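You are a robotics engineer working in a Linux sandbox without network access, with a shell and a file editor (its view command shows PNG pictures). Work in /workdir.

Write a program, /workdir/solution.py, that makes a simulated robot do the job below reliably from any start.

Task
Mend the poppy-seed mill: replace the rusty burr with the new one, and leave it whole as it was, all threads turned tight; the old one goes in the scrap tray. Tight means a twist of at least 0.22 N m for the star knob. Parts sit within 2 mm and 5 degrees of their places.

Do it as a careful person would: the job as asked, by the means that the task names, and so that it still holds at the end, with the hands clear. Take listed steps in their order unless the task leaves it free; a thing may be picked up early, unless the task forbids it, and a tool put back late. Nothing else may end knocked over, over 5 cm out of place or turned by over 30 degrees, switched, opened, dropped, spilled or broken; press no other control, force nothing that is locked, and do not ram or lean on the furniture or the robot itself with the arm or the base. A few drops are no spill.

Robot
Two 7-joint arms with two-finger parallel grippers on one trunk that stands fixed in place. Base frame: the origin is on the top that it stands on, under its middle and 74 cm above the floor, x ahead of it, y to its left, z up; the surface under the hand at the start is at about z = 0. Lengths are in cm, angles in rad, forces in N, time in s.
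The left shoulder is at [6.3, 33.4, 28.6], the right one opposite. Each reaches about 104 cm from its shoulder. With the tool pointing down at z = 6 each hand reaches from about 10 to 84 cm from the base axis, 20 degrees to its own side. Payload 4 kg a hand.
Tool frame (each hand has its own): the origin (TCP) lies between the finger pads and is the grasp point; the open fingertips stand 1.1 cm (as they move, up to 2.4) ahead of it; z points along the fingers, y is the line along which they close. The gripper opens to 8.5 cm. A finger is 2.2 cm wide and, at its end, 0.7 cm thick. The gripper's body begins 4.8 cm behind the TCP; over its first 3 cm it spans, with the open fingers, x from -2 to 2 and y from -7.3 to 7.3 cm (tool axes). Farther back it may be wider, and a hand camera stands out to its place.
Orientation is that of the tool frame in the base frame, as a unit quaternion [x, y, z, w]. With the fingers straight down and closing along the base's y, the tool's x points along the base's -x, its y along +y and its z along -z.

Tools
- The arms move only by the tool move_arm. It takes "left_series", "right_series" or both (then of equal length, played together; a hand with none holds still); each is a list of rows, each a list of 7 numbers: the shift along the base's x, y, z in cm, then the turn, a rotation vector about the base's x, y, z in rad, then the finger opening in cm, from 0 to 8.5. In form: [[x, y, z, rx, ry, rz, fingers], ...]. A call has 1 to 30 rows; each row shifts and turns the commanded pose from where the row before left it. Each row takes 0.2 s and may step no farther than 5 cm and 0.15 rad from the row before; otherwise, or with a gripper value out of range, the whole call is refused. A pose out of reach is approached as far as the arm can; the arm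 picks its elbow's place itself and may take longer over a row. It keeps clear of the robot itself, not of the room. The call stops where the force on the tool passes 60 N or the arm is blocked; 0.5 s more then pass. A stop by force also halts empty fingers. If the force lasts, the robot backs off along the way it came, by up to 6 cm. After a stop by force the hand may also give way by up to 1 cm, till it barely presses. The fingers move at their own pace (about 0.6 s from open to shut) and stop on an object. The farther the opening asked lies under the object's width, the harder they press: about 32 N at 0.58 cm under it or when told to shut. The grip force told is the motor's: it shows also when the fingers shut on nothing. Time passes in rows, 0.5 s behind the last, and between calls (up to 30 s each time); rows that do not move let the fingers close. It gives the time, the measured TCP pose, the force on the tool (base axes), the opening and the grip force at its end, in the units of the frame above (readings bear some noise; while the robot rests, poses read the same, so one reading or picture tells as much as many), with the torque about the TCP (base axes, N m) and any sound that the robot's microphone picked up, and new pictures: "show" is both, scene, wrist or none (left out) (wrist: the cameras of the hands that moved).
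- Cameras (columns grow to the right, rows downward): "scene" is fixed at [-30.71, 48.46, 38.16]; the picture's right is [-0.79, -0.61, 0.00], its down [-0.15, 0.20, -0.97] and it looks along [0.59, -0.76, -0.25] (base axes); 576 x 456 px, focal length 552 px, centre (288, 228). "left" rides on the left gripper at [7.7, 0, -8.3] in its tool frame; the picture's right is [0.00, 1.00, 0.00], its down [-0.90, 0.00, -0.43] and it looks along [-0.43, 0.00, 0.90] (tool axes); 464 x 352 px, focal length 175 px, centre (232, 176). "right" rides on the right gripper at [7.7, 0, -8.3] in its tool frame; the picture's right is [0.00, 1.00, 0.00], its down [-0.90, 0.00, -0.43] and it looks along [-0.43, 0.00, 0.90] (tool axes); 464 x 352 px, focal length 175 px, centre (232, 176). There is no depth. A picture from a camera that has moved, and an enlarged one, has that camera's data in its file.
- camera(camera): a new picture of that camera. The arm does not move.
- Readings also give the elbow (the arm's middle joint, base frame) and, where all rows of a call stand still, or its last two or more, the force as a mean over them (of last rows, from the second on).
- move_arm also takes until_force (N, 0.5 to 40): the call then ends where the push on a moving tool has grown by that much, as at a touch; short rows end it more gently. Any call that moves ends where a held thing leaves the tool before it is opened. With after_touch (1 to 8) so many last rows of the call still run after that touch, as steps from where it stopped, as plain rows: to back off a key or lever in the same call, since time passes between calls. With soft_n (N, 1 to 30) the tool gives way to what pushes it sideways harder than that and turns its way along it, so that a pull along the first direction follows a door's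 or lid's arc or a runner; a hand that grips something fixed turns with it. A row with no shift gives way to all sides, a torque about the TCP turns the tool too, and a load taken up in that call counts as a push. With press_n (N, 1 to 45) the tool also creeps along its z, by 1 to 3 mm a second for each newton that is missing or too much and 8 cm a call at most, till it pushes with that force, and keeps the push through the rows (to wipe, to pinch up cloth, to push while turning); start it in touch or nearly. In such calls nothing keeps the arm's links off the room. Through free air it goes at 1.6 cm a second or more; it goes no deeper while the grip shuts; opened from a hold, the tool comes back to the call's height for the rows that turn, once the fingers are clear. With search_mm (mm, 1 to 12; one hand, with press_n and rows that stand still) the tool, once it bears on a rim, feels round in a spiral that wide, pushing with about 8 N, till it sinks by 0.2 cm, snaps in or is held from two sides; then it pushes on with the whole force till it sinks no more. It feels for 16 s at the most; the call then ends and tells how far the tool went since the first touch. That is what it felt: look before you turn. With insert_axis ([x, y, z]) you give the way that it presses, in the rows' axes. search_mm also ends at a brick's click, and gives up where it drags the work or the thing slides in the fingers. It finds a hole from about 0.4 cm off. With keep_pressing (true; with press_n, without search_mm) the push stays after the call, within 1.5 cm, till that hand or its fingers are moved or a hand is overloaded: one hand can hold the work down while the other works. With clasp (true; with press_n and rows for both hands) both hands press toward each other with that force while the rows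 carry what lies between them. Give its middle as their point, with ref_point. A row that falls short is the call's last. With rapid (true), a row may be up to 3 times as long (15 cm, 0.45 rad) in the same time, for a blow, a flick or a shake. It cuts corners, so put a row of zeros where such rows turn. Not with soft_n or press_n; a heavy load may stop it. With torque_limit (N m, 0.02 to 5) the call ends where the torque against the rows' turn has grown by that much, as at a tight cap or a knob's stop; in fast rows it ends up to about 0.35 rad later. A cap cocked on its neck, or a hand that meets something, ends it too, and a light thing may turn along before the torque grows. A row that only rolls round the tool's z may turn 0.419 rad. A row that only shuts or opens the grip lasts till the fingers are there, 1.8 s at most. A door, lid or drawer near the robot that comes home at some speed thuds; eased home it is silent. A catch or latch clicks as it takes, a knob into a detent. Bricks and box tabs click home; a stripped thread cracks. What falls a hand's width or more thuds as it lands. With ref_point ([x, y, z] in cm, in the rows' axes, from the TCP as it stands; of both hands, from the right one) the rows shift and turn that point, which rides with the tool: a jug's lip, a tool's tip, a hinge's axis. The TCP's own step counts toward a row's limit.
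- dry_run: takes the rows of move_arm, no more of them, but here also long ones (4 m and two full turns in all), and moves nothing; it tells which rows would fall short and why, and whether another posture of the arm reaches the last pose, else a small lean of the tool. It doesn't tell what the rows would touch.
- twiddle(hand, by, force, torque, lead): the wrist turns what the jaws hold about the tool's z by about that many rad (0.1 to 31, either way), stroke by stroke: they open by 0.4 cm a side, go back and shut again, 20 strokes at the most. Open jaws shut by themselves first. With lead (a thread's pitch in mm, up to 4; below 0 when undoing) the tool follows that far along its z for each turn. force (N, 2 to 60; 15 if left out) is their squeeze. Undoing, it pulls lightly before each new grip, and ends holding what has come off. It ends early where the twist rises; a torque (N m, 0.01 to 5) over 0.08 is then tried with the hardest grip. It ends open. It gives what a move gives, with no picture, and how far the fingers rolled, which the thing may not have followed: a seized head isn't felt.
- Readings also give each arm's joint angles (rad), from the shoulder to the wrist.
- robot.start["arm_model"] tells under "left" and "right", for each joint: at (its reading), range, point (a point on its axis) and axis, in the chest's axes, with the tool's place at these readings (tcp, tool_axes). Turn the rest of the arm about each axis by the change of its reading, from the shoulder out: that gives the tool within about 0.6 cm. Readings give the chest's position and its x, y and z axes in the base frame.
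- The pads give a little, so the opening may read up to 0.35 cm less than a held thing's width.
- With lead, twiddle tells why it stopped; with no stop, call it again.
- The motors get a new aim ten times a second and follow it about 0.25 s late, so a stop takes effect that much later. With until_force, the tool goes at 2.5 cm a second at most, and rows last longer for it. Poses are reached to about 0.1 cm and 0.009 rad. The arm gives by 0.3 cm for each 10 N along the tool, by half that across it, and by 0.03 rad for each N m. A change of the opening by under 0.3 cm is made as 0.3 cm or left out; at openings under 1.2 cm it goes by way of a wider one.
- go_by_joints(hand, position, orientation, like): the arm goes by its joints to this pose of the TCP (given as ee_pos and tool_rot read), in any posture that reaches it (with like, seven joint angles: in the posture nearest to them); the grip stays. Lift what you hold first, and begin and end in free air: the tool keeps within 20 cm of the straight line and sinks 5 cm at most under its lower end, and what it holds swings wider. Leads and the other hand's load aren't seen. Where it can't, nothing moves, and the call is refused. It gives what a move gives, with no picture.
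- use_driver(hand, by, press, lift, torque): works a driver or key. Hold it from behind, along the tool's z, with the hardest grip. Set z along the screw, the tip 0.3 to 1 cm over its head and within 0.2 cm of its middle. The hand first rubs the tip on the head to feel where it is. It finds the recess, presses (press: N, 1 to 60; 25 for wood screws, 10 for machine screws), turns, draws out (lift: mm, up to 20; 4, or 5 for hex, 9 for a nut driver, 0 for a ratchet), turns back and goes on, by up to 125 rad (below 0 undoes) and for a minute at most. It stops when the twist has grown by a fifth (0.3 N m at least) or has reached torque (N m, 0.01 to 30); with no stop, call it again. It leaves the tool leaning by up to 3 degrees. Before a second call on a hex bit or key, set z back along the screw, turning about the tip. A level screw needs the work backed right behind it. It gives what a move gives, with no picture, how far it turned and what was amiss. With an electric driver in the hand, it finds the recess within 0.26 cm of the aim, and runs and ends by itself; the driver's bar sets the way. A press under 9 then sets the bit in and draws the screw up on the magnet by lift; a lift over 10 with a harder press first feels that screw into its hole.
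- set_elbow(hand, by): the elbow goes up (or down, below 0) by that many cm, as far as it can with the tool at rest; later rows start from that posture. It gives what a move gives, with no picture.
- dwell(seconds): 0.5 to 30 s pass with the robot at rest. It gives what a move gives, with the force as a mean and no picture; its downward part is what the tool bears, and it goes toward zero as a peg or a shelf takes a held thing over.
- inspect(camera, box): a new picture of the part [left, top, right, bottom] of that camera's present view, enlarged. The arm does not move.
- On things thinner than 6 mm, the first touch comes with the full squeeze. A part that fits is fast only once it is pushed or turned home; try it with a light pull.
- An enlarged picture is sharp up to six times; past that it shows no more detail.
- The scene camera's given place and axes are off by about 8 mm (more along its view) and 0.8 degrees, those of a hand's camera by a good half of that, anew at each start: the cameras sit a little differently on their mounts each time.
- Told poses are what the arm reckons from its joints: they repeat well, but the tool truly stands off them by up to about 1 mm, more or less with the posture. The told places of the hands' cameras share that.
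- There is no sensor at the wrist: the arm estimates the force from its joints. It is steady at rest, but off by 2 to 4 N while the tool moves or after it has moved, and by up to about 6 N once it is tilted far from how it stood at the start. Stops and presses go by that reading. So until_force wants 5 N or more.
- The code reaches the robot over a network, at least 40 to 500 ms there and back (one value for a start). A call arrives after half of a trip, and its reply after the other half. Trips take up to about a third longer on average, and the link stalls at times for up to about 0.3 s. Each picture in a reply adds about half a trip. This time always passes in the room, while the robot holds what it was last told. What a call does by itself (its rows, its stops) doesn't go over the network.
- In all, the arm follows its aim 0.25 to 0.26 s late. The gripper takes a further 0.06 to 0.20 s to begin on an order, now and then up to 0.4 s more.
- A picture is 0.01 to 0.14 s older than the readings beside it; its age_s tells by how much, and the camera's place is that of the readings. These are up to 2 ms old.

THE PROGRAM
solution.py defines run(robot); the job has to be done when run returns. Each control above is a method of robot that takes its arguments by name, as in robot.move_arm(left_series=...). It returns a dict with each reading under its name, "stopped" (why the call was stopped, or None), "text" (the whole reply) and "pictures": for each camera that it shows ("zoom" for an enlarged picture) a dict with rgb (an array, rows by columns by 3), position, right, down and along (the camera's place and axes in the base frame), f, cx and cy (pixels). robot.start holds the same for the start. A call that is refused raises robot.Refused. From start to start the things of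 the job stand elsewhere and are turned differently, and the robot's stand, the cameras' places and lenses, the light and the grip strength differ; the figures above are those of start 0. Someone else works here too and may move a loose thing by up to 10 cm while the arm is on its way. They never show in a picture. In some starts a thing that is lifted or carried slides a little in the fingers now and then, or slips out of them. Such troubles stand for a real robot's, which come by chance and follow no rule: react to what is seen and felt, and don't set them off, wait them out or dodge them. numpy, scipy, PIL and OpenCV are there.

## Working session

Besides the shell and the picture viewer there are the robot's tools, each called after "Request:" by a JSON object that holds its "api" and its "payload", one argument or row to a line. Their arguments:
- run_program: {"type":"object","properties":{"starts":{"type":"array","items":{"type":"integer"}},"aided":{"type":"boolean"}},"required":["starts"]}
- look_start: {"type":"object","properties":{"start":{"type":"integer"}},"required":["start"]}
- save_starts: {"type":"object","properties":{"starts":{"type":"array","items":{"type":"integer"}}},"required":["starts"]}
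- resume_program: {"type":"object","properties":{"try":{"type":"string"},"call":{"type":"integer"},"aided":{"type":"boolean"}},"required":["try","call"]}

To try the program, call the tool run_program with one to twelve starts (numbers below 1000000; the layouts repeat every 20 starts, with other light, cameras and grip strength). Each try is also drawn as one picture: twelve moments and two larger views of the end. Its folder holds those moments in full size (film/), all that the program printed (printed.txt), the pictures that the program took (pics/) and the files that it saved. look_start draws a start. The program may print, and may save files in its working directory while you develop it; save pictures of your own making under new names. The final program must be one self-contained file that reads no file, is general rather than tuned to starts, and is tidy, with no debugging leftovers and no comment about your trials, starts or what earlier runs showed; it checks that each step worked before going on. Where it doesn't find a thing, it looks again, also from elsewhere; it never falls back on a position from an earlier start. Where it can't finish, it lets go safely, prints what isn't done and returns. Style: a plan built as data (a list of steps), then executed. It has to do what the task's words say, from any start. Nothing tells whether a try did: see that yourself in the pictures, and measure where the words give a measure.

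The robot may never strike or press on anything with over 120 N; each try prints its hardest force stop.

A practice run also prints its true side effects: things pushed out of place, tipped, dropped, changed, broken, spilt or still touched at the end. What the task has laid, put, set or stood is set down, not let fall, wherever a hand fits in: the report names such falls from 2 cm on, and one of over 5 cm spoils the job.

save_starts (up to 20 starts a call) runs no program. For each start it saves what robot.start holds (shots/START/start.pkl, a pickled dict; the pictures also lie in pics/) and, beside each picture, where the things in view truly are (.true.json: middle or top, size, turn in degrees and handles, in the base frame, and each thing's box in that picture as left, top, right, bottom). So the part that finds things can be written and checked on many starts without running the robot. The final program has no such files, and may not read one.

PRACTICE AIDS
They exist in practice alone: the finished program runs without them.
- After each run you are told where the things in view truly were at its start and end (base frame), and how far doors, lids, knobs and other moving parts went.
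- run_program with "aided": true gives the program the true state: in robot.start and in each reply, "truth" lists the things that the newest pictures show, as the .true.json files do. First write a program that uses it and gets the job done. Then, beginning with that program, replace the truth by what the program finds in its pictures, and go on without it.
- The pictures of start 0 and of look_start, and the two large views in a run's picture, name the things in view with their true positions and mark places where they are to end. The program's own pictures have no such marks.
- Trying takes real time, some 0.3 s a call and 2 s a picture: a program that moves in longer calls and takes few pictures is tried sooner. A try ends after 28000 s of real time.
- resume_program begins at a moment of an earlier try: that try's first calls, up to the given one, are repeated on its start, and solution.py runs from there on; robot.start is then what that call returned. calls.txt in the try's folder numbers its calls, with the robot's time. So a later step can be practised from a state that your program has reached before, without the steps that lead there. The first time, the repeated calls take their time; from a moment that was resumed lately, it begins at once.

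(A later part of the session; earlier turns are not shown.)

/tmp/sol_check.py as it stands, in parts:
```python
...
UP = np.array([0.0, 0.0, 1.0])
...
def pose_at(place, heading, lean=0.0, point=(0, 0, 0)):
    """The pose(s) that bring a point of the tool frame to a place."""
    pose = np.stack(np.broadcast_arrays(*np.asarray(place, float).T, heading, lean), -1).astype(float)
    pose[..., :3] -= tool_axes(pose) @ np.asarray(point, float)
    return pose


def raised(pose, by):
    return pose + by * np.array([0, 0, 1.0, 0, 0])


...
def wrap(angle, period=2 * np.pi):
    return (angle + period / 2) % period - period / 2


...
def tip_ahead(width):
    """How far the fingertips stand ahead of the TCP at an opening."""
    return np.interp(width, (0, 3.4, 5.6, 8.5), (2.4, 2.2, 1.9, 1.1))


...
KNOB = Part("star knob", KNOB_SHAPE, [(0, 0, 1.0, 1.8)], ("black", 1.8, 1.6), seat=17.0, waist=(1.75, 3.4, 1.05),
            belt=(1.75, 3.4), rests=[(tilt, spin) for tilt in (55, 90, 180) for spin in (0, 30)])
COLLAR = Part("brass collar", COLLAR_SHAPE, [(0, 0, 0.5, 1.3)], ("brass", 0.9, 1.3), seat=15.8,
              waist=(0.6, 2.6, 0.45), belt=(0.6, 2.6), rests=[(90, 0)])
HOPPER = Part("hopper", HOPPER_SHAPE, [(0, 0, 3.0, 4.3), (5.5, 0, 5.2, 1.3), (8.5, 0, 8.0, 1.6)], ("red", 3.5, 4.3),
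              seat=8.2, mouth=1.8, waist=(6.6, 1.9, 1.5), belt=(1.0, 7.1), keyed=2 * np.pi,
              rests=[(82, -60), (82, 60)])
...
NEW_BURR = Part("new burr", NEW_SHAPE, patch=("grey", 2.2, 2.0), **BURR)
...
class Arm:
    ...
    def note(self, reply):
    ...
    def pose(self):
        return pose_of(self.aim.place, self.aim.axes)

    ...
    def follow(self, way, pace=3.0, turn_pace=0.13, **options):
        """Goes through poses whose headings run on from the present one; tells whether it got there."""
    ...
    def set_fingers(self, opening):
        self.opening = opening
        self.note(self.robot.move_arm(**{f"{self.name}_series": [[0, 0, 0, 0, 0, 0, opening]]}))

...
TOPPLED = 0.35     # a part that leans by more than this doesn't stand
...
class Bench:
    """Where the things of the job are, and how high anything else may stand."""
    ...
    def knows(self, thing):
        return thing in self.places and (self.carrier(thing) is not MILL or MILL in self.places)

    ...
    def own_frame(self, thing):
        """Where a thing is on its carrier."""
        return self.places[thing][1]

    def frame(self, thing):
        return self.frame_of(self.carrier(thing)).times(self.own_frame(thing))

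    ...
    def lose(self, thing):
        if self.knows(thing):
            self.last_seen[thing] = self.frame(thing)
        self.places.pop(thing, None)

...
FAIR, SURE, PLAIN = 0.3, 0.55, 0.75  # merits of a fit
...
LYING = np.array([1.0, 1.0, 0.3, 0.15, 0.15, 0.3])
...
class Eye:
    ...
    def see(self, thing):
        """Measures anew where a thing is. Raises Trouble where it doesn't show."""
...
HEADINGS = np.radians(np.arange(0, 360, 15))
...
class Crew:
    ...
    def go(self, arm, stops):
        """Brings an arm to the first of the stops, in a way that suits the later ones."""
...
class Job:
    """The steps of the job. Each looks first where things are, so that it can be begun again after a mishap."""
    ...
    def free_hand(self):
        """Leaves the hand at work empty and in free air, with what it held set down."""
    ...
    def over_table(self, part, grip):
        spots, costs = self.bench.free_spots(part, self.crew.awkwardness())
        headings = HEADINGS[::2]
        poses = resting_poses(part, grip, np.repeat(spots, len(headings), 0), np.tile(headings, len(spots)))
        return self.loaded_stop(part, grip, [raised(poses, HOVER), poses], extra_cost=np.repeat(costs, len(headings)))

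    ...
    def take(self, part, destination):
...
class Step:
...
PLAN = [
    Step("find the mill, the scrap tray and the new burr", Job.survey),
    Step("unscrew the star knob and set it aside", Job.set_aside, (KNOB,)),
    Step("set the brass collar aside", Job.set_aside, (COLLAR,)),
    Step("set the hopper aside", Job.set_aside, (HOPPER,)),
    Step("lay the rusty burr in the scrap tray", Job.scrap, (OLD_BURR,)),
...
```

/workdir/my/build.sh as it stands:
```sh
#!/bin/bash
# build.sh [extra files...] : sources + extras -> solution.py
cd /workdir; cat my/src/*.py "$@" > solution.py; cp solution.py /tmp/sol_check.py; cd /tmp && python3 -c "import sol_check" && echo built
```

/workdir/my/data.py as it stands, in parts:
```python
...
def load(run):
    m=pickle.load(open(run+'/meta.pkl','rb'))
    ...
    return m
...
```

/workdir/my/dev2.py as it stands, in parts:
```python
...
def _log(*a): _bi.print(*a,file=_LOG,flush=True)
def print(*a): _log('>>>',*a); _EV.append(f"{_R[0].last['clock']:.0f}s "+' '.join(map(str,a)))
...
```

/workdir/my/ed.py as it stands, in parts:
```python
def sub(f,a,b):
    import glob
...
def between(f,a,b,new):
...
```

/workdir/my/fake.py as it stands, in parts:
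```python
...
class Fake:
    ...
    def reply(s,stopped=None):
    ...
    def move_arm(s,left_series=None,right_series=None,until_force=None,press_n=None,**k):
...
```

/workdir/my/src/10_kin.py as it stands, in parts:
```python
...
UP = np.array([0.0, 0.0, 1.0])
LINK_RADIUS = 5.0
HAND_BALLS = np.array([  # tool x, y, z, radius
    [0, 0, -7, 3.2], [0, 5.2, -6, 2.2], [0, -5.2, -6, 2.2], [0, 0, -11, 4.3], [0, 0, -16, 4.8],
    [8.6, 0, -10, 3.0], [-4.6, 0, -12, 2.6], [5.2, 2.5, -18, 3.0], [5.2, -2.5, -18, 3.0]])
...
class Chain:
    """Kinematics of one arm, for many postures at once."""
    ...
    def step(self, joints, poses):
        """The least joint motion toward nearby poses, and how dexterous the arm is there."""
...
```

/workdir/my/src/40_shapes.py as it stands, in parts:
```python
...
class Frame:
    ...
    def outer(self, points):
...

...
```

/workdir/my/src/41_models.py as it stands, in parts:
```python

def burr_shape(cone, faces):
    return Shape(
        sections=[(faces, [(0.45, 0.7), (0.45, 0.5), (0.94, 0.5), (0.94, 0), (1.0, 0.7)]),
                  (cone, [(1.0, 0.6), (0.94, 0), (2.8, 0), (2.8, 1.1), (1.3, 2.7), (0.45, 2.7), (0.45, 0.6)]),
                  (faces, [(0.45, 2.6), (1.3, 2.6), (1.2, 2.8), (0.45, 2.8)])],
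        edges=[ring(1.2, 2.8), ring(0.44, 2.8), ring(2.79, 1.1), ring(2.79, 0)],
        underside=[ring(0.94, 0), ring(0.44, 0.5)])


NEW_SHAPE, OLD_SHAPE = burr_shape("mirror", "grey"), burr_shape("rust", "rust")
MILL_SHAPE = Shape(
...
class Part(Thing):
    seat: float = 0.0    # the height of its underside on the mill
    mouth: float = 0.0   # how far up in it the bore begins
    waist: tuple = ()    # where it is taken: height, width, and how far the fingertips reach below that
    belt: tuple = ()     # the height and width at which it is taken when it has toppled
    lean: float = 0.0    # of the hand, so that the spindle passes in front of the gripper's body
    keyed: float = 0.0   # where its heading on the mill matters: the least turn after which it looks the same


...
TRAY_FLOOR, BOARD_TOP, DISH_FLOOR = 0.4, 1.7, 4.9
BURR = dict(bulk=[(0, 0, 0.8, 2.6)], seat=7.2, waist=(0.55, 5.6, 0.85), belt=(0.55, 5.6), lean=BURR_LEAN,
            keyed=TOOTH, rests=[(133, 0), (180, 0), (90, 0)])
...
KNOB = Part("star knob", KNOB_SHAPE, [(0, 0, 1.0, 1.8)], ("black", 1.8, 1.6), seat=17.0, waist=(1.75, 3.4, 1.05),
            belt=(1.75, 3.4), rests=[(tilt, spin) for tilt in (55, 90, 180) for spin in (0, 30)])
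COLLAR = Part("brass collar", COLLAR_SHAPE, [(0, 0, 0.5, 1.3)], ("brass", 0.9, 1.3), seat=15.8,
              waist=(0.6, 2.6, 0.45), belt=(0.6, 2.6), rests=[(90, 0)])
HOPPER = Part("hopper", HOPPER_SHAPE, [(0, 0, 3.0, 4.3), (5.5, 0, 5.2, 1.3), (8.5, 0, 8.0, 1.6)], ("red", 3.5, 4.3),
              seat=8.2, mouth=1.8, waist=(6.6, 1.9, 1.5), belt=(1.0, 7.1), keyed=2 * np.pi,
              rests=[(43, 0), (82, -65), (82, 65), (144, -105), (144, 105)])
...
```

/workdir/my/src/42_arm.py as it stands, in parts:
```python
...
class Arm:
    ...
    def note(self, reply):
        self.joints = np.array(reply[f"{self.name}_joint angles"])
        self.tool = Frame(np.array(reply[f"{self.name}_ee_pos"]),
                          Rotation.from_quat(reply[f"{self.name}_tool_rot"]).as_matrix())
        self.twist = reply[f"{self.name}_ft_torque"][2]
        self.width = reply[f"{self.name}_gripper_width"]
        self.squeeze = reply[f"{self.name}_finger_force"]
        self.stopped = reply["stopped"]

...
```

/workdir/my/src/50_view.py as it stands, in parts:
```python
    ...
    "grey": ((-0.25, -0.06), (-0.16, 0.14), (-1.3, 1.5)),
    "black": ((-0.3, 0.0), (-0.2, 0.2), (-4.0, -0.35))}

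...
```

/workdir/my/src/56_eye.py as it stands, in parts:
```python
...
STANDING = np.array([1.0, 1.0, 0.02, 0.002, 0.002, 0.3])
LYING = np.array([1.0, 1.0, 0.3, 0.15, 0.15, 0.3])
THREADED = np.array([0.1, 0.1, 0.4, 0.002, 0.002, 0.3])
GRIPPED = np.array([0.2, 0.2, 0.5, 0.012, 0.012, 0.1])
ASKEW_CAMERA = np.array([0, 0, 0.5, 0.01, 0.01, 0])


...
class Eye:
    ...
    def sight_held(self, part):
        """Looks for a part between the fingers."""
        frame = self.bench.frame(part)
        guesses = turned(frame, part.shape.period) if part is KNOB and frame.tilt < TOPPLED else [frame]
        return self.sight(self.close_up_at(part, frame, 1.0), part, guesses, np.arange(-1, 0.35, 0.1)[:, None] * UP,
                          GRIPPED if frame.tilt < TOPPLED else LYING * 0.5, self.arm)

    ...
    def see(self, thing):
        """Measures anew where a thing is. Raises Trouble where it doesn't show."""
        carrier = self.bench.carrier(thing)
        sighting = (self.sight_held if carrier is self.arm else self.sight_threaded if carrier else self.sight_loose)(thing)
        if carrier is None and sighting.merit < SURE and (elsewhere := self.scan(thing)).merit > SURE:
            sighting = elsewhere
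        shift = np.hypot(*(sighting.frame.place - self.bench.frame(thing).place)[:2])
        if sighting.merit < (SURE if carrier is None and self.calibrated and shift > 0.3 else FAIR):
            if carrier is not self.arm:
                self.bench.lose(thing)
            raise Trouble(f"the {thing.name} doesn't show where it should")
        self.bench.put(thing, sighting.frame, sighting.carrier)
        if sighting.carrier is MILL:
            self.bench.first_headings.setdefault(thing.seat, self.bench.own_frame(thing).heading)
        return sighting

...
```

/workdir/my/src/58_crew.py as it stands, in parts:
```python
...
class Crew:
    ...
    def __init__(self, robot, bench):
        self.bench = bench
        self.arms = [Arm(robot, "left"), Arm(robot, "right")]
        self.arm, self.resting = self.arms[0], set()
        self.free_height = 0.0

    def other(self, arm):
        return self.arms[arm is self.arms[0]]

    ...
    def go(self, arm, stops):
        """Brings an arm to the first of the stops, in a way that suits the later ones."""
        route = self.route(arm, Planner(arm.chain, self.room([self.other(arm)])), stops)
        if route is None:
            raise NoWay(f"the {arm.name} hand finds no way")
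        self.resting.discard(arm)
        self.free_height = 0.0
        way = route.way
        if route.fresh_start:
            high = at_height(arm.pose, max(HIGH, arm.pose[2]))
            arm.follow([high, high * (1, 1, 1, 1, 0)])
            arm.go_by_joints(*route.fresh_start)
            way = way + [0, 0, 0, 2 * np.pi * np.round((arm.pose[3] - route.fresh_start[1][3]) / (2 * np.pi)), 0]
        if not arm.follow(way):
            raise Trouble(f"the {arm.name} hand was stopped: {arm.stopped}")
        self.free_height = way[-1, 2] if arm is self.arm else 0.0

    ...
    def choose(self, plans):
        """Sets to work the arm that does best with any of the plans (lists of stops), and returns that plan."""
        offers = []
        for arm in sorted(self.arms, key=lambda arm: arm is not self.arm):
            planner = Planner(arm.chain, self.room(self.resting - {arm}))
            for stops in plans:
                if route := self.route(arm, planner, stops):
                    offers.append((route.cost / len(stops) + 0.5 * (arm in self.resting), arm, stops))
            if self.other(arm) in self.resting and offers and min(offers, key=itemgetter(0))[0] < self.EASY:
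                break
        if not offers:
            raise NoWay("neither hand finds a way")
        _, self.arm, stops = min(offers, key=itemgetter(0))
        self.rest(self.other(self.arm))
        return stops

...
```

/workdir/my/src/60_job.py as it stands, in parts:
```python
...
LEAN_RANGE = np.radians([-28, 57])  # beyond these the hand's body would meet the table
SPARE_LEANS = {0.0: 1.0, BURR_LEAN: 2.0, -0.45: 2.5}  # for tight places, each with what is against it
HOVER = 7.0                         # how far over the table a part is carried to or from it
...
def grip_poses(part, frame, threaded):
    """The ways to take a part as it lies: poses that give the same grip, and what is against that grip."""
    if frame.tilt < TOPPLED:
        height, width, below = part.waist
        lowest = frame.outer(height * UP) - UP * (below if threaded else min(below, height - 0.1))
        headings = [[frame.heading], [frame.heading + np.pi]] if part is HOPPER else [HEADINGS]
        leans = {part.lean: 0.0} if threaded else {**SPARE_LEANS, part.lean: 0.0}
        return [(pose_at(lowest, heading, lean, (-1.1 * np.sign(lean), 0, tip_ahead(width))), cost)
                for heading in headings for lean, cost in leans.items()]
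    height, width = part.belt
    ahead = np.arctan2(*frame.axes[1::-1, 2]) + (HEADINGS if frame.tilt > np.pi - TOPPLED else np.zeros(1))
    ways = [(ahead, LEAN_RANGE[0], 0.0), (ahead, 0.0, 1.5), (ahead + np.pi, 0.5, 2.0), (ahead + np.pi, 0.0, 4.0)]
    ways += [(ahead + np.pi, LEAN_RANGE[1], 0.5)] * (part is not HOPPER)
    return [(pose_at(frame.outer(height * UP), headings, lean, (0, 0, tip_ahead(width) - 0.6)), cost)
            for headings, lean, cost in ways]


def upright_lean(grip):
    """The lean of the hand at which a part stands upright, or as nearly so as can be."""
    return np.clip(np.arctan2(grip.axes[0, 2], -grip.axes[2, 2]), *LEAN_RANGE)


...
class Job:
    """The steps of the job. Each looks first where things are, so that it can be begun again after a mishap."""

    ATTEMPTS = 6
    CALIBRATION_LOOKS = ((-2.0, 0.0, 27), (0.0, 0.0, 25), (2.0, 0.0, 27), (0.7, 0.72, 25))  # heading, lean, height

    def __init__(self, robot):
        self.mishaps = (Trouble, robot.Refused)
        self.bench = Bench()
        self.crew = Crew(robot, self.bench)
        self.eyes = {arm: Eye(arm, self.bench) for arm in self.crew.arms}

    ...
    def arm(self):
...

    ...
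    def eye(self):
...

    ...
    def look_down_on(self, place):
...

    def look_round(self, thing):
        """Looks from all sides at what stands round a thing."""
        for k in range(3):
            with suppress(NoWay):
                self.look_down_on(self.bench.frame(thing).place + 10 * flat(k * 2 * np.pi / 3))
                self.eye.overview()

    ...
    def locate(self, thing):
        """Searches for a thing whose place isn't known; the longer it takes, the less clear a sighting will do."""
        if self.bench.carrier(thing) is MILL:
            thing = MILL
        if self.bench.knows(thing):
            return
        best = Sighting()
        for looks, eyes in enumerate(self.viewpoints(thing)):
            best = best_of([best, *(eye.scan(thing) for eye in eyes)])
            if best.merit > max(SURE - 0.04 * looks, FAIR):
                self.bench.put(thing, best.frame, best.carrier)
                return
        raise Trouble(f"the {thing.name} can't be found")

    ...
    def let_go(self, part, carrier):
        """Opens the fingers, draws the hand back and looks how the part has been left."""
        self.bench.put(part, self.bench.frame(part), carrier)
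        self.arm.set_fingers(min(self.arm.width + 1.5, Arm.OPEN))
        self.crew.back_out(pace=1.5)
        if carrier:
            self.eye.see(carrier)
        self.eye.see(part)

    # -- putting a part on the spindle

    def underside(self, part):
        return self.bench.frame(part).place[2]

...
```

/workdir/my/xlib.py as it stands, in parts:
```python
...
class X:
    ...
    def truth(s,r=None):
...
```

View /workdir/my/a.png

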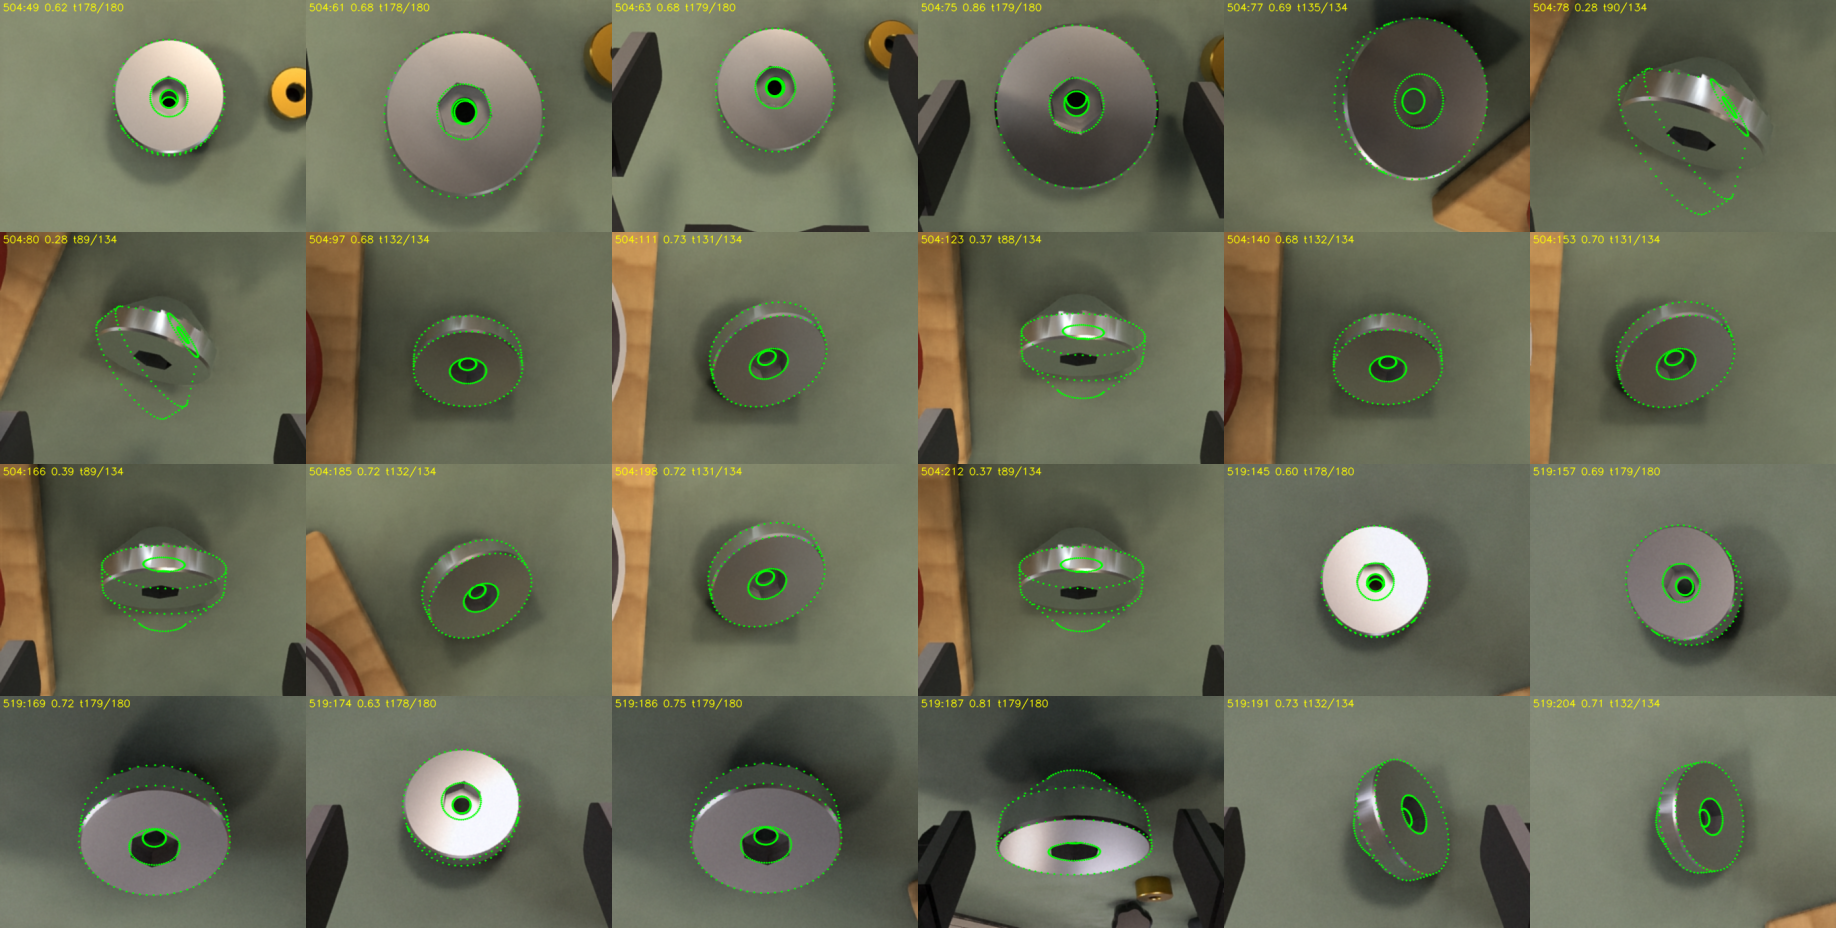

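```bash
cd /workdir; sed -n 60,129p my/src/10_kin.py; python3 - <<'E'
import sys; sys.path.insert(0,'my')
from sv import *
st=pickle.load(open('shots/2/start.pkl','rb'))
c=Chain(st['arm_model']['left'],np.array(st['chest position']))
import inspect
for q4 in (0.0,0.05,0.1,0.2,0.3,0.4,0.6,0.9):
    q=np.array([[1.1,1.1,-1.4,q4,1.0,1.9,1.1]])
    print(q4, c.step(q,np.array([[31,-30,36,-2.27,0.35]]))[1])
print(c.low,c.high)
E
cat runs/01[89]_*/log.txt | grep -o " q\[[^]]*\]" | awk -F, '{print $4}' | sort -n | uniq -c | head -12
```

```text
def finger_balls(width):
    return [(0, side * (width / 2 + out), z, radius)
            for side in (-1, 1) for out, z, radius in ((0.3, tip_ahead(width) - 1.0, 1.0), (1.3, -2.0, 1.6))]


def rod_balls(start, end, radius, count):
    """Balls (x, y, z, radius) strung between two points."""
    share = np.linspace(0, 1, count)[:, None]
    centres = np.asarray(start, float)[..., None, :] * (1 - share) + np.asarray(end, float)[..., None, :] * share
    return np.concatenate([centres, np.full(centres.shape[:-1] + (1,), radius)], -1)


class Chain:
    """Kinematics of one arm, for many postures at once."""

    def __init__(self, model, chest):
        self.zero = np.array(model["at"])
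        self.low, self.high = np.array(model["range"]).T
        self.points = np.array(model["point"]) + chest
        self.axes = unit(np.array(model["axis"]))
        self.tcp = np.array(model["tcp"]) + chest
        self.tool = np.array(model["tool_axes"]).T
        self.skew = np.cross(np.eye(3), self.axes[:, None, :])

    def forward(self, joints):
        """TCP, tool axes, joint points and joint axes."""
        turn = np.tile(np.eye(3), (len(joints), 1, 1))
        shift = np.zeros((len(joints), 3))
        points, axes = [], []
        for k, skew in enumerate(self.skew):
            points.append(turn @ self.points[k] + shift)
            axes.append(turn @ self.axes[k])
            angle = (joints[:, k] - self.zero[k])[:, None, None]
            turn = turn @ (np.eye(3) + np.sin(angle) * skew + (1 - np.cos(angle)) * (skew @ skew))
            shift = points[-1] - turn @ self.points[k]
        return turn @ self.tcp + shift, turn @ self.tool, np.stack(points, 1), np.stack(axes, 1)

    def step(self, joints, poses):
        """The least joint motion toward nearby poses, and how dexterous the arm is there."""
        goal = tool_axes(poses)
        for _ in range(2):
            tcp, tool, points, axes = self.forward(joints)
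            error = np.concatenate([(poses[:, :3] - tcp) / 100, np.cross(tool, goal, axis=1).sum(2) / 2], 1)
            columns = np.concatenate([np.cross(axes, tcp[:, None] - points) / 100, axes], 2)
            gram = columns.transpose(0, 2, 1) @ columns + 1e-5 * np.eye(6)
            joints = joints + np.clip(columns @ np.linalg.solve(gram, error[..., None]), -0.5, 0.5)[..., 0]
        return joints, np.sqrt(np.linalg.det(gram))

    def easy_postures(self, place):
        """Postures far from the joints' limits with the fingers straight down at a place, and their poses."""
        bearing = np.arctan2(*(place - self.points[0])[1::-1])
        joints = np.array([[swing - bearing, 0.5, -swing, 1.0, 0, 1.6, 0] for swing in (-0.9, 0, 0.9)])
        poses = pose_at(place, [pose_of(place, axes)[3] for axes in self.forward(joints)[1]])
        for _ in range(6):
            joints, _ = self.step(joints, poses)
        return joints, poses

    def balls(self, joints, tips):
        """Balls that cover the arm beyond its shoulder, the hand, and last the `tips` (balls of the tool frame)."""
        tcp, tool, points, _ = self.forward(joints)
        hand = np.array([*HAND_BALLS, *tips])
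        centres = tcp[:, None] + hand[:, :3] @ tool.transpose(0, 2, 1)
        radii = np.broadcast_to(hand[:, 3:], centres.shape[:2] + (1,))
        return np.concatenate([
            rod_balls(points[:, 2], points[:, 3], LINK_RADIUS, 4),
            rod_balls(points[:, 3], points[:, 5], LINK_RADIUS, 7),
            rod_balls(points[:, 5], points[:, 6], LINK_RADIUS, 4),
            np.concatenate([centres, radii], 2)], 1)
0.0 [0.05580298]
0.05 [0.04437954]
0.1 [0.03720976]
0.2 [0.03439436]
0.3 [0.03577314]
0.4 [0.03816409]
0.6 [0.04320604]
0.9 [0.04914761]
[-3.05433 -2.19911 -3.05433  0.03491 -3.05433 -2.04204 -3.05433] [3.05433 2.19911 3.05433 2.53073 3.05433 2.04204 3.05433]
      1  0.0
      1  0.1
      7  0.7
     10  0.8
     13  0.9
     43  1.0
     64  1.1
    127  1.2
    201  1.3
    253  1.4
    350  1.5
    540  1.6
```

```bash
cd /workdir; python3 - <<'E'
import sys; sys.path.insert(0,'my')
from ed import *
sub('10','''        self.low, self.high = np.array(model["range"]).T
''','''        self.low, self.high = np.array(model["range"]).T
        self.low[3] = max(self.low[3], LEAST_ELBOW_BEND)
''')
sub('10',"LINK_RADIUS = 5.0\n","LINK_RADIUS = 5.0\nLEAST_ELBOW_BEND = 0.45  # a straighter arm doesn't follow its rows well\n")
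sub('42','''        self.twist = reply[f"{self.name}_ft_torque"][2]\n''','')
# colours
sub('50','''    "black": (''','''    "steel": ((-0.3, -0.04), (-0.2, 0.2), (-4.0, 1.5)),
    "black": (''')
sub('41','def burr_shape(cone, faces):','def burr_shape(socket, cone, top):')
sub('41','sections=[(faces, [(0.45, 0.7)','sections=[(socket, [(0.45, 0.7)')
sub('41','(faces, [(0.45, 2.6)','(top, [(0.45, 2.6)')
sub('41','burr_shape("mirror", "grey"), burr_shape("rust", "rust")','burr_shape("steel", "mirror", "grey"), burr_shape("rust", "rust", "rust")')
sub('41',"""    belt: tuple = ()     # the height and width at which it is taken when it has toppled
""","""    belt: tuple = ()     # where it is taken when toppled: height, width, and the least angle of the fingers to its axis
""")
sub('41',"belt=(0.55, 5.6)","belt=(0.55, 5.6, 0)")
sub('41',"belt=(1.75, 3.4)","belt=(1.75, 3.4, 0)")
sub('41',"belt=(0.6, 2.6)","belt=(0.6, 2.6, 0)")
sub('41',"belt=(1.0, 7.1)","belt=(1.0, 7.1, 1.2)")
sub('56',"LYING = np.array([1.0, 1.0, 0.3, 0.15, 0.15, 0.3])","LYING = np.array([1.0, 1.0, 0.15, 0.08, 0.08, 0.3])")
sub('56',"GRIPPED = np.array([0.2, 0.2, 0.5, 0.012, 0.012, 0.1])\n","GRIPPED = np.array([0.2, 0.2, 0.5, 0.012, 0.012, 0.1])\nPINCHED = np.array([0.5, 0.5, 0.3, 0.08, 0.08, 0.15])\n")
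sub('56',"else LYING * 0.5, self.arm)","else PINCHED, self.arm)")
sub('56','''        shift = np.hypot(*(sighting.frame.place - self.bench.frame(thing).place)[:2])
        if sighting.merit < (SURE if carrier is None and self.calibrated and shift > 0.3 else FAIR):
''','''        before = self.bench.frame(thing)
        moved = np.hypot(*(sighting.frame.place - before.place)[:2]) > (0.3 if before.tilt < TOPPLED else 1.0)
        if sighting.merit < (SURE if carrier is None and self.calibrated and moved else FAIR):
''')
between('60','''    height, width = part.belt''','''def upright_lean''','''    height, width, least_angle = part.belt
    ahead = np.arctan2(*frame.axes[1::-1, 2]) + (HEADINGS if frame.tilt > np.pi - TOPPLED else np.zeros(1))
    ways = []
    for (headings, tilt), lean in product(((ahead, frame.tilt), (ahead + np.pi, -frame.tilt)), RIGHTING_LEANS):
        if abs(lean + tilt) >= least_angle:
            tilt_left = abs(lean + tilt - np.clip(lean + tilt, *LEAN_RANGE))
            ways.append((pose_at(frame.outer(height * UP), headings, lean, (0, 0, tip_ahead(width) - 0.6)),
                         4 * tilt_left + 0.5 * abs(lean)))
    return ways


''')
sub('60',"SPARE_LEANS = {","RIGHTING_LEANS = np.radians([-28, -10, 0, 30, 57])\nSPARE_LEANS = {")
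sub('60',"ATTEMPTS = 6","ATTEMPTS = 10")
sub('60','''            with suppress(NoWay):
                self.look_down_on(place)
                yield''','''            with suppress(Trouble):
                self.look_down_on(place)
                yield''')
sub('60',"SURE - 0.04 * looks","SURE - 0.02 * looks")
sub('60','''        if carrier:
            self.eye.see(carrier)
        self.eye.see(part)
''','''        if carrier:
            self.eye.see(carrier)
        if self.bench.frame(part).tilt < TOPPLED:
            self.eye.see(part)
        else:
            self.bench.lose(part)
            self.locate(part)
''')
sub('58','''        self.free_height = 0.0

    def other''','''        self.free_height = 0.0
        self.setbacks = Counter()  # how often each arm has been stopped on its way

    def other''')
sub('58','''        if not arm.follow(way):
''','''        if not arm.follow(way):
            self.setbacks[arm] += 1
''')
sub('58',"0.5 * (arm in self.resting), arm, stops))","0.5 * (arm in self.resting) + self.setbacks[arm], arm, stops))")
E
cat my/src/00_head.py; grep -n "def upright_lean" -B6 -A3 my/src/60_job.py; cat my/ed.py; sed -n 1,200p my/fake.py | cut -c1-220
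```

```text
"""Mends the poppy-seed mill: takes it apart, scraps the rusty burr, and builds it up with the new one."""
from contextlib import suppress
from dataclasses import dataclass, replace
from functools import cached_property
from operator import attrgetter, itemgetter

import cv2
import numpy as np
from scipy import ndimage
from scipy.optimize import least_squares
from scipy.spatial.transform import Rotation

31-            tilt_left = abs(lean + tilt - np.clip(lean + tilt, *LEAN_RANGE))
32-            ways.append((pose_at(frame.outer(height * UP), headings, lean, (0, 0, tip_ahead(width) - 0.6)),
33-                         4 * tilt_left + 0.5 * abs(lean)))
34-    return ways
35-
36-
37:def upright_lean(grip):
38-    """The lean of the hand at which a part stands upright, or as nearly so as can be."""
39-    return np.clip(np.arctan2(grip.axes[0, 2], -grip.axes[2, 2]), *LEAN_RANGE)
40-
def sub(f,a,b):
    import glob
    p=glob.glob('/workdir/my/src/'+f+'*')[0]; s=open(p).read(); assert s.count(a)==1,(f,a,s.count(a)); open(p,'w').write(s.replace(a,b))
def between(f,a,b,new):
    import glob
    p=glob.glob('/workdir/my/src/'+f+'*')[0]; s=open(p).read(); assert s.count(a)==1,(f,a,s.count(a)); i=s.index(a); j=s.index(b,i+len(a)) if b else len(s)
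    open(p,'w').write(s[:i]+new+s[j:])
"""kinematic stand-in for the robot + truth stub for the eye: tests logic and planner on all layouts"""
import sys,glob,pickle,json,time,os
src=''.join(open(f).read() for f in sorted(glob.glob('/workdir/my/src/*.py')))
fn='/tmp/all_%d.py'%os.getpid(); open(fn,'w').write(src); exec(compile(src,fn,'exec'))
class Refused(Exception): pass
class Fake:
    Refused=Refused
    def __init__(s,n,seed=0,drop=None):
        s.start=st=pickle.load(open(f'/workdir/shots/{n}/start.pkl','rb')); T={}
        for c in('scene','left','right'): T.update({t['name']:t for t in json.load(open(f'/workdir/shots/{n}/pics/000_{c}.true.json'))['things']})
        s.T=T; s.rng=np.random.default_rng(seed); s.drop=drop; s.carried=0
        s.ch={h:Chain(st['arm_model'][h],np.array(st['chest position'])) for h in('left','right')}
        s.q={h:np.array(st[h+'_joint angles']) for h in s.ch}
        s.tool={h:Frame(np.array(st[h+'_ee_pos']),Rotation.from_quat(st[h+'_tool_rot']).as_matrix()) for h in s.ch}
        s.w={h:8.5 for h in s.ch}; s.held=None; s.t=0; s.notes=[]; s.minmargin=9; s.gbj=0; s.used=set()
        fr=lambda t:Frame.at(np.array(t['centre'])*[1,1,0],np.radians(t['yaw']))
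        M=fr(T['poppy-seed mill base'])
        tray=fr(T['scrap tray']) if 'scrap tray' in T else Frame.at(np.array(T['scrap']['top'])*[1,1,0],np.radians(T['scrap']['yaw']))
        s.F={MILL:M,TRAY:tray,NEW_BURR:fr(T['new burr'])}
        for p in(OLD_BURR,HOPPER,COLLAR,KNOB): s.F[p]=Frame.at(M.place+p.seat*UP,M.heading+np.radians(35))
        s.hex=s.F[OLD_BURR].heading; s.F[NEW_BURR]=Frame.at(s.F[NEW_BURR].place,s.rng.uniform(0,6)); s.moves=set(); s.tw=0; s.caught=False
        h=np.zeros(ROOM_SHAPE[:2],int); L=T.get('leaflet',dict(centre=[60,-35,0],yaw=90)); d=CELLS-L['centre'][:2]; a=np.radians(L['yaw'])
        h[(abs(d@[np.cos(a),np.sin(a)])<21.5)&(abs(d@[-np.sin(a),np.cos(a)])<10)]=27
        h[(abs(CELLS[...,0]-25)<8)&(CELLS[...,1]>26)&(CELLS[...,1]<60)]=4
        for c in ((0,0),(6.3,33.4),(6.3,-33.4)): h[np.linalg.norm(CELLS-c,axis=-1)<6]=10
        h[(CELLS[...,0]<-4)|(CELLS[...,0]>72)|(CELLS[...,1]<-58)]=27
        s.tops=h
    def reply(s,stopped=None):
        r={'stopped':stopped}
        for h in s.ch:
            r.update({h+'_joint angles':s.q[h].copy(),h+'_ee_pos':s.tool[h].place,h+'_tool_rot':Rotation.from_matrix(s.tool[h].axes).as_quat(),h+'_ft_torque':[0,0,0],h+'_gripper_width':s.w[h],h+'_finger_force':32 if s.he
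        return r
    def onsp(s,f): return np.hypot(*(f.place-s.F[MILL].place)[:2])<0.6
    def floor(s,p,f):
        if s.onsp(f):
            if p is KNOB: return 17.8
            if p is NEW_BURR and abs(wrap(f.heading-s.hex,np.pi/3))>0.1 and s.F[p].place[2]>7.3: return 7.55
            return p.seat
        return 0.4 if np.hypot(*(f.place-s.F[TRAY].place)[:2])<4 else 0
    def fingers(s,h,o):
        if s.held and s.held[0]==h:
            if o>0:
                p=s.held[1]; f=s.F[p]; s.held=None; s.w[h]=o; s.notes+=[(p.name[:6],*f.place[:2].round().astype(int).tolist())]*int(f.place[2]<.3 and f.tilt<.1)
                if 0.01<f.tilt<0.9: s.F[p]=Frame.at((*f.place[:2],0),f.heading)
                elif f.tilt>0.9: s.F[p]=[g for g in toppled(p,f.place,0) if abs(g.tilt-np.radians(p.rests[0][0] if p is HOPPER else 90))<.1][3]
            return
        s.w[h]=o
        if o==0:
            c=[(np.linalg.norm(f.outer(p.waist[0]*UP if f.tilt<.3 else p.belt[0]*UP)-s.tool[h].outer((0,0,1.2))),p) for p,f in s.F.items() if isinstance(p,Part)]
            d,p=min(c,key=lambda x:x[0])
            if d<1.5: s.held=(h,p,s.tool[h].inverse().times(s.F[p])); s.w[h]=grip_width(p,s.F[p]); s.used.add(h)
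    def setq(s,h,t):
        q,_=s.ch[h].step(s.q[h][None],pose_of(t.place,t.axes)[None]); q=q[0]; m=np.minimum(q-s.ch[h].low,s.ch[h].high-q)
        if m.min()<s.minmargin: s.minmargin=m.min(); s.minj=(h,int(m.argmin())+1,round(s.t))
        s.q[h]=q; s.tool[h]=t
    def move_arm(s,left_series=None,right_series=None,until_force=None,press_n=None,**k):
        h='left' if left_series else 'right'; rows=np.array(left_series or right_series); assert len(rows)<=30; s.t+=1
        if until_force==12 and os.environ.get('MOVE'):
            p=min((p for p in s.F if isinstance(p,Part)),key=lambda p:np.hypot(*(s.F[p].place-s.tool[h].place)[:2])); f=s.F[p]
            if not s.onsp(f) and p not in s.moves:
                s.moves.add(p); D=ndimage.distance_transform_edt(s.tops==0); best=None
                for _ in range(int(os.environ['MOVE'])):
                    xy=f.place+flat(s.rng.uniform(0,7))*s.rng.uniform(5,10)
                    g=min([D[cell_of(xy)]-1]+[np.hypot(*(xy-g.place)[:2])-q.patch[2]*1.2 for q,g in s.F.items() if q is not p])-p.patch[2]
                    if p is HOPPER: g=min(g,D[cell_of(xy+8.5*flat(f.heading))]-2)
                    if g>2.5 and (best is None or g<best[0]): best=g,xy
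                if best: s.F[p]=Frame(best[1],f.axes); s.notes.append(('MOVE',p.name[:6],round(best[0],1)))
        for r in rows:
            assert np.linalg.norm(r[:3])<=5 and np.linalg.norm(r[3:6])<=0.15 and 0<=r[6]<=8.5,r
            s.t+=0.2; s.fingers(h,r[6]); t=s.tool[h].moved(r[:3]-(0.5*UP if press_n else 0),r[3:6]); stop=None
            if s.held and s.held[0]==h:
                _,p,g=s.held; f=t.times(g); low=f.outer(p.shape.skin)[:,2].min(); fl=s.floor(p,f)
                if p is KNOB and press_n: s.caught=True
                if p is KNOB and s.caught: t=t.moved((fl-low)*UP)
                elif low<fl-0.01: t=t.moved((fl-low)*UP); stop='touch' if until_force else None
                s.F[p]=t.times(g); s.carried+=np.linalg.norm(r[:3])
                if s.drop and s.carried>s.drop and low>3:
                    s.drop=None; s.held=None; s.w[h]=0; stop='the held thing left the tool'
                    for _ in range(100):
                        xy=(f.place+s.rng.normal(0,8,3))*[1,1,0]
                        if all(np.hypot(*(xy-g.place)[:2])>q.patch[2]*1.2+p.patch[2] for q,g in s.F.items() if q is not p) and s.tops[tuple((xy[:2]-ROOM_CORNER[:2]).astype(int))]==0 and np.hypot(*xy[:2])>9: break
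                    G=toppled(p,xy,0); s.F[p]=G[s.rng.integers(len(G))] if s.rng.random()<.8 else Frame.at(xy)
                    s.notes.append(('drop',p.name,xy.round().tolist(),round(np.degrees(s.F[p].tilt))))
            s.setq(h,t)
            if stop: return s.reply(stop)
        return s.reply()
    def twiddle(s,hand,by,**k):
        s.t+=55; s.tw+=1
        if s.tw%3: s.w[hand]=5.0; return s.reply()
        if by<0:
            s.F[KNOB]=s.F[KNOB].moved(0.8*UP); s.tool[hand]=s.tool[hand].moved(0.8*UP); s.fingers(hand,0); return s.reply('it has come off its thread and is still held')
        s.F[KNOB]=Frame.at(s.F[MILL].place+17*UP); return s.reply('the twist at the wrist rose to the torque asked for')
    def go_by_joints(s,hand,position,orientation,like):
        s.t+=8; s.gbj+=1; s.q[hand]=np.array(like); s.tool[hand]=Frame(np.array(position),Rotation.from_quat(orientation).as_matrix())
        assert np.linalg.norm(s.ch[hand].forward(s.q[hand][None])[0][0]-position)<0.1
        return s.reply()
    def dwell(s,seconds): s.t+=seconds; return s.reply()
def _true(self,thing):
    R=self.arm.robot; f=R.F[thing]; R.t+=0.5
    c=self.arm if R.held and R.held[1] is thing else MILL if isinstance(thing,Part) and R.onsp(f) else None
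    return Sighting(0.9,f,c)
def _over(self): self.bench.tops=np.minimum(self.bench.tops,self.arm.robot.tops)
Eye.sight_loose=Eye.sight_held=Eye.sight_threaded=Eye.scan=_true; Eye.overview=_over
def _cal(self,s): self.calibrated=True; self.arm.robot.notes.append(('cal',self.arm.name[0],len(s)))
Eye.calibrate=_cal
if __name__=='__main__':
    for a in sys.argv[1:]:
        n,_,seed=a.partition(':'); t0=time.time()
        R=Fake(int(n),int(seed or 0),np.random.default_rng(int(seed)+100*int(n)).uniform(10,350) if seed else None)
        out=[]; print=lambda *a: out.append(' '.join(map(str,a)))
        run(R); del print
        print(a,'sim',round(R.t),'cpu',round(time.time()-t0),'gbj',R.gbj,'margin',round(R.minmargin,2),R.minj,R.notes,[o.split(': ')[-1] for o in out if 'has moved' not in o],flush=True)
```

```bash
cd /workdir; python3 - <<'E'
import sys; sys.path.insert(0,'my')
from ed import *
sub('00',"from contextlib import suppress\n","from collections import Counter\nfrom contextlib import suppress\n")
sub('00',"from operator import","from itertools import product\nfrom operator import")
sub('60','''        if abs(lean + tilt) >= least_angle:
            tilt_left = abs(lean + tilt - np.clip(lean + tilt, *LEAN_RANGE))
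''','''        if abs(angle := wrap(lean + tilt)) >= least_angle:
            tilt_left = abs(angle - np.clip(angle, *LEAN_RANGE))
''')
E
sed -i 's/p.rests\[0\]\[0\] if p is HOPPER else 90/82 if p is HOPPER else 90/' my/fake.py
cat > my/exp_tor.py <<'E'


# ================= dev: drop torture
_rng=[None]; _NT=2
def _torture(self,part):
    R=_R[0]
    if _rng[0] is None: _rng[0]=np.random.default_rng(int(R.start['pictures']['left']['rgb'].sum()))
    rng=_rng[0]; toppled_n=0
    for k in range(5):
        if toppled_n>=_NT: break
        try:
            self.take(part,self.over_table); arm=self.arm
            self.crew.go(arm,[self.over_table(part,self.bench.own_frame(part))]); self.crew.free_height=0
            lean=arm.pose[4]; p=arm.pose.copy(); p[4]=lean-rng.uniform(1.2,1.5) if lean>0.3 else rng.uniform(0.7,1.4); p[2]+=rng.uniform(3,8)
            arm.follow([raised(arm.pose,p[2]-arm.pose[2]),p]); w=arm.width+1.5
            arm.note(arm.robot.move_arm(**{arm.name+'_series':[[0,0,0,0,0,0,w]]*2})); arm.aim=arm.tool; arm.set_fingers(0)
        except self.mishaps as e: _log('setup trouble',e)
        self.free_hand(); t0=R.last['clock']; n0=len(_EV)
        ok=_co(self,Step('T',Job.set_aside,(part,)))
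        ev=[e.split(' ',1)[1] for e in _EV[n0:]]; del _EV[n0:]
        tilts=[e.split()[-1] for e in ev if 'found' in e and 'tilt' in e]
        t=R.truth.get(_TN[part][0],{})
        if not ok or tilts[:1]!=['0']:
            toppled_n+=1
            print('OK' if ok else 'FAIL',part.name,f"{R.last['clock']-t0:.0f}s tilts {'>'.join(tilts)} true {t.get('tilt',0)} mishaps {sum('T:' in e for e in ev)}",'' if ok else ev[-1][-40:])
        if not ok: break
PLAN[1:]=[Step('nb',_torture,(NEW_BURR,)),PLAN[1],Step('kn',_torture,(KNOB,)),PLAN[2],Step('co',_torture,(COLLAR,)),PLAN[3],Step('ho',_torture,(HOPPER,)),PLAN[-1]]
_put=Bench.put
def _p(self,thing,frame,carrier=None):
    was=self.knows(thing); _put(self,thing,frame,carrier)
    if not was and isinstance(thing,Part) and thing in self.last_seen: print('  found',thing.name,np.round(frame.place).tolist(),'tilt',round(np.degrees(frame.tilt)))
Bench.put=_p
E
(OMP_NUM_THREADS=1 python3 my/fake.py 0:1 1:1 2:1 3:1 4:1 5:1 6:1 7:1 8:1 9:1 > /tmp/f1.txt 2>&1 & OMP_NUM_THREADS=1 python3 my/fake.py 10:1 11:1 12:1 13:1 14:1 15:1 16:1 17:1 18:1 19:1 > /tmp/f2.txt 2>&1; wait); cat /tmp/f1.txt /tmp/f2.txt | python3 -c "
import sys,re
for l in sys.stdin: print(l.split(' sim')[0], re.findall(r\"\('drop.*?\)\",l), l[l.rfind('['):].strip()[:200])"
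```

```text
0:1 ["('drop', 'hopper', [65.0, 15.0, -0.0], 144)"] ['it slipped out of the fingers', "the hopper doesn't stand on the table", 'The mill is mended.']
1:1 ["('drop', 'hopper', [64.0, 9.0, 0.0], 144)"] ['it slipped out of the fingers', "the hopper doesn't stand on the table", 'The mill is mended.']
2:1 ["('drop', 'hopper', [26.0, -27.0, 0.0], 82)"] ['it slipped out of the fingers', 'The mill is mended.']
3:1 ["('drop', 'hopper', [56.0, 22.0, -0.0], 144)"] ['it slipped out of the fingers', "the hopper doesn't stand on the table", 'The mill is mended.']
4:1 ["('drop', 'rusty burr', [36.0, 22.0, -0.0], 133)"] ['it slipped out of the fingers', 'The mill is mended.']
5:1 ["('drop', 'brass collar', [61.0, 14.0, -0.0], 90)"] ['it slipped out of the fingers', 'The mill is mended.']
6:1 ["('drop', 'new burr', [34.0, 2.0, -0.0], 133)"] ['it slipped out of the fingers', "the new burr doesn't stand on the table", 'The mill is mended.']
7:1 ["('drop', 'hopper', [60.0, 14.0, 0.0], 144)"] ['it slipped out of the fingers', "the hopper doesn't stand on the table", 'The mill is mended.']
8:1 ["('drop', 'brass collar', [43.0, 4.0, -0.0], 90)"] ["the fingers didn't shut on the brass collar", 'neither hand finds a way', 'neither hand finds a way', 'neither hand finds a way', 'neither hand finds a way', 'neither hand finds a way', 'neither han
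9:1 ["('drop', 'rusty burr', [34.0, 18.0, 0.0], 133)"] ['it slipped out of the fingers', 'The mill is mended.']
10:1 ["('drop', 'rusty burr', [31.0, 3.0, -0.0], 133)"] ['it slipped out of the fingers', 'neither hand finds a way', 'neither hand finds a way', 'neither hand finds a way', 'neither hand finds a way', 'neither hand finds a way', 'neither hand finds a way'
11:1 ["('drop', 'hopper', [36.0, -0.0, 0.0], 144)"] ['it slipped out of the fingers', "the hopper doesn't stand on the table", 'The mill is mended.']
12:1 ["('drop', 'rusty burr', [31.0, 12.0, -0.0], 133)"] ['it slipped out of the fingers', 'The mill is mended.']
13:1 ["('drop', 'star knob', [35.0, 3.0, 0.0], 90)"] ['it slipped out of the fingers', 'The mill is mended.']
14:1 ["('drop', 'rusty burr', [43.0, 21.0, 0.0], 133)"] ['it slipped out of the fingers', 'The mill is mended.']
15:1 ["('drop', 'brass collar', [42.0, 10.0, 0.0], 90)"] ['it slipped out of the fingers', 'The mill is mended.']
16:1 ["('drop', 'hopper', [17.0, -10.0, 0.0], 82)"] ['it slipped out of the fingers', 'The mill is mended.']
17:1 ["('drop', 'hopper', [39.0, -0.0, 0.0], 144)"] ['it slipped out of the fingers', "the hopper doesn't stand on the table", 'The mill is mended.']
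18:1 ["('drop', 'rusty burr', [31.0, 6.0, 0.0], 133)"] ['it slipped out of the fingers', 'The mill is mended.']
19:1 ["('drop', 'rusty burr', [42.0, 23.0, 0.0], 133)"] ['it slipped out of the fingers', 'The mill is mended.']
```

```bash
cd /workdir; python3 - <<'E'
import sys; sys.path.insert(0,'my')
from ed import *
between('60','''    ways = []
    for (headings''','''def upright_lean''','''    ways = []
    for back, skew, lean in product((0, np.pi), (0, -0.45, 0.45), RIGHTING_LEANS):
        if abs(angle := wrap(lean + frame.tilt * np.cos(back))) >= least_angle:
            tilt_left = abs(angle - np.clip(angle, *LEAN_RANGE))
            poses = pose_at(frame.outer(height * UP), ahead + back + skew, lean, (0, 0, tip_ahead(width) - 0.6))
            ways.append((poses, 4 * tilt_left + 0.5 * abs(lean) + 10 * abs(skew)))
    return ways


''')
E
time OMP_NUM_THREADS=1 python3 my/fake.py 8:1 10:1 | cut -c1-400
```

```text
8:1 sim 317 cpu 96 gbj 0 margin 0.23 ('left', 4, 225) [('cal', 'l', 4), ('star k', 27, 10), ('drop', 'brass collar', [43.0, 4.0, -0.0], 90)] ["the fingers didn't shut on the brass collar", 'neither hand finds a way', 'neither hand finds a way', 'neither hand finds a way', 'neither hand finds a way', 'neither hand finds a way', 'neither hand finds a way', 'neither hand finds a way', 'neither hand f
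10:1 sim 752 cpu 33 gbj 1 margin 0.23 ('left', 6, 748) [('cal', 'l', 4), ('star k', 39, 20), ('brass ', 46, 23), ('hopper', 50, 33), ('drop', 'rusty burr', [31.0, 3.0, -0.0], 133)] ['it slipped out of the fingers', 'The mill is mended.']
real	2m9.260s
user	2m5.893s
sys	0m2.945s
```

```bash
cd /workdir; my/build.sh my/dev2.py my/exp_tor.py
```

```text
built
```

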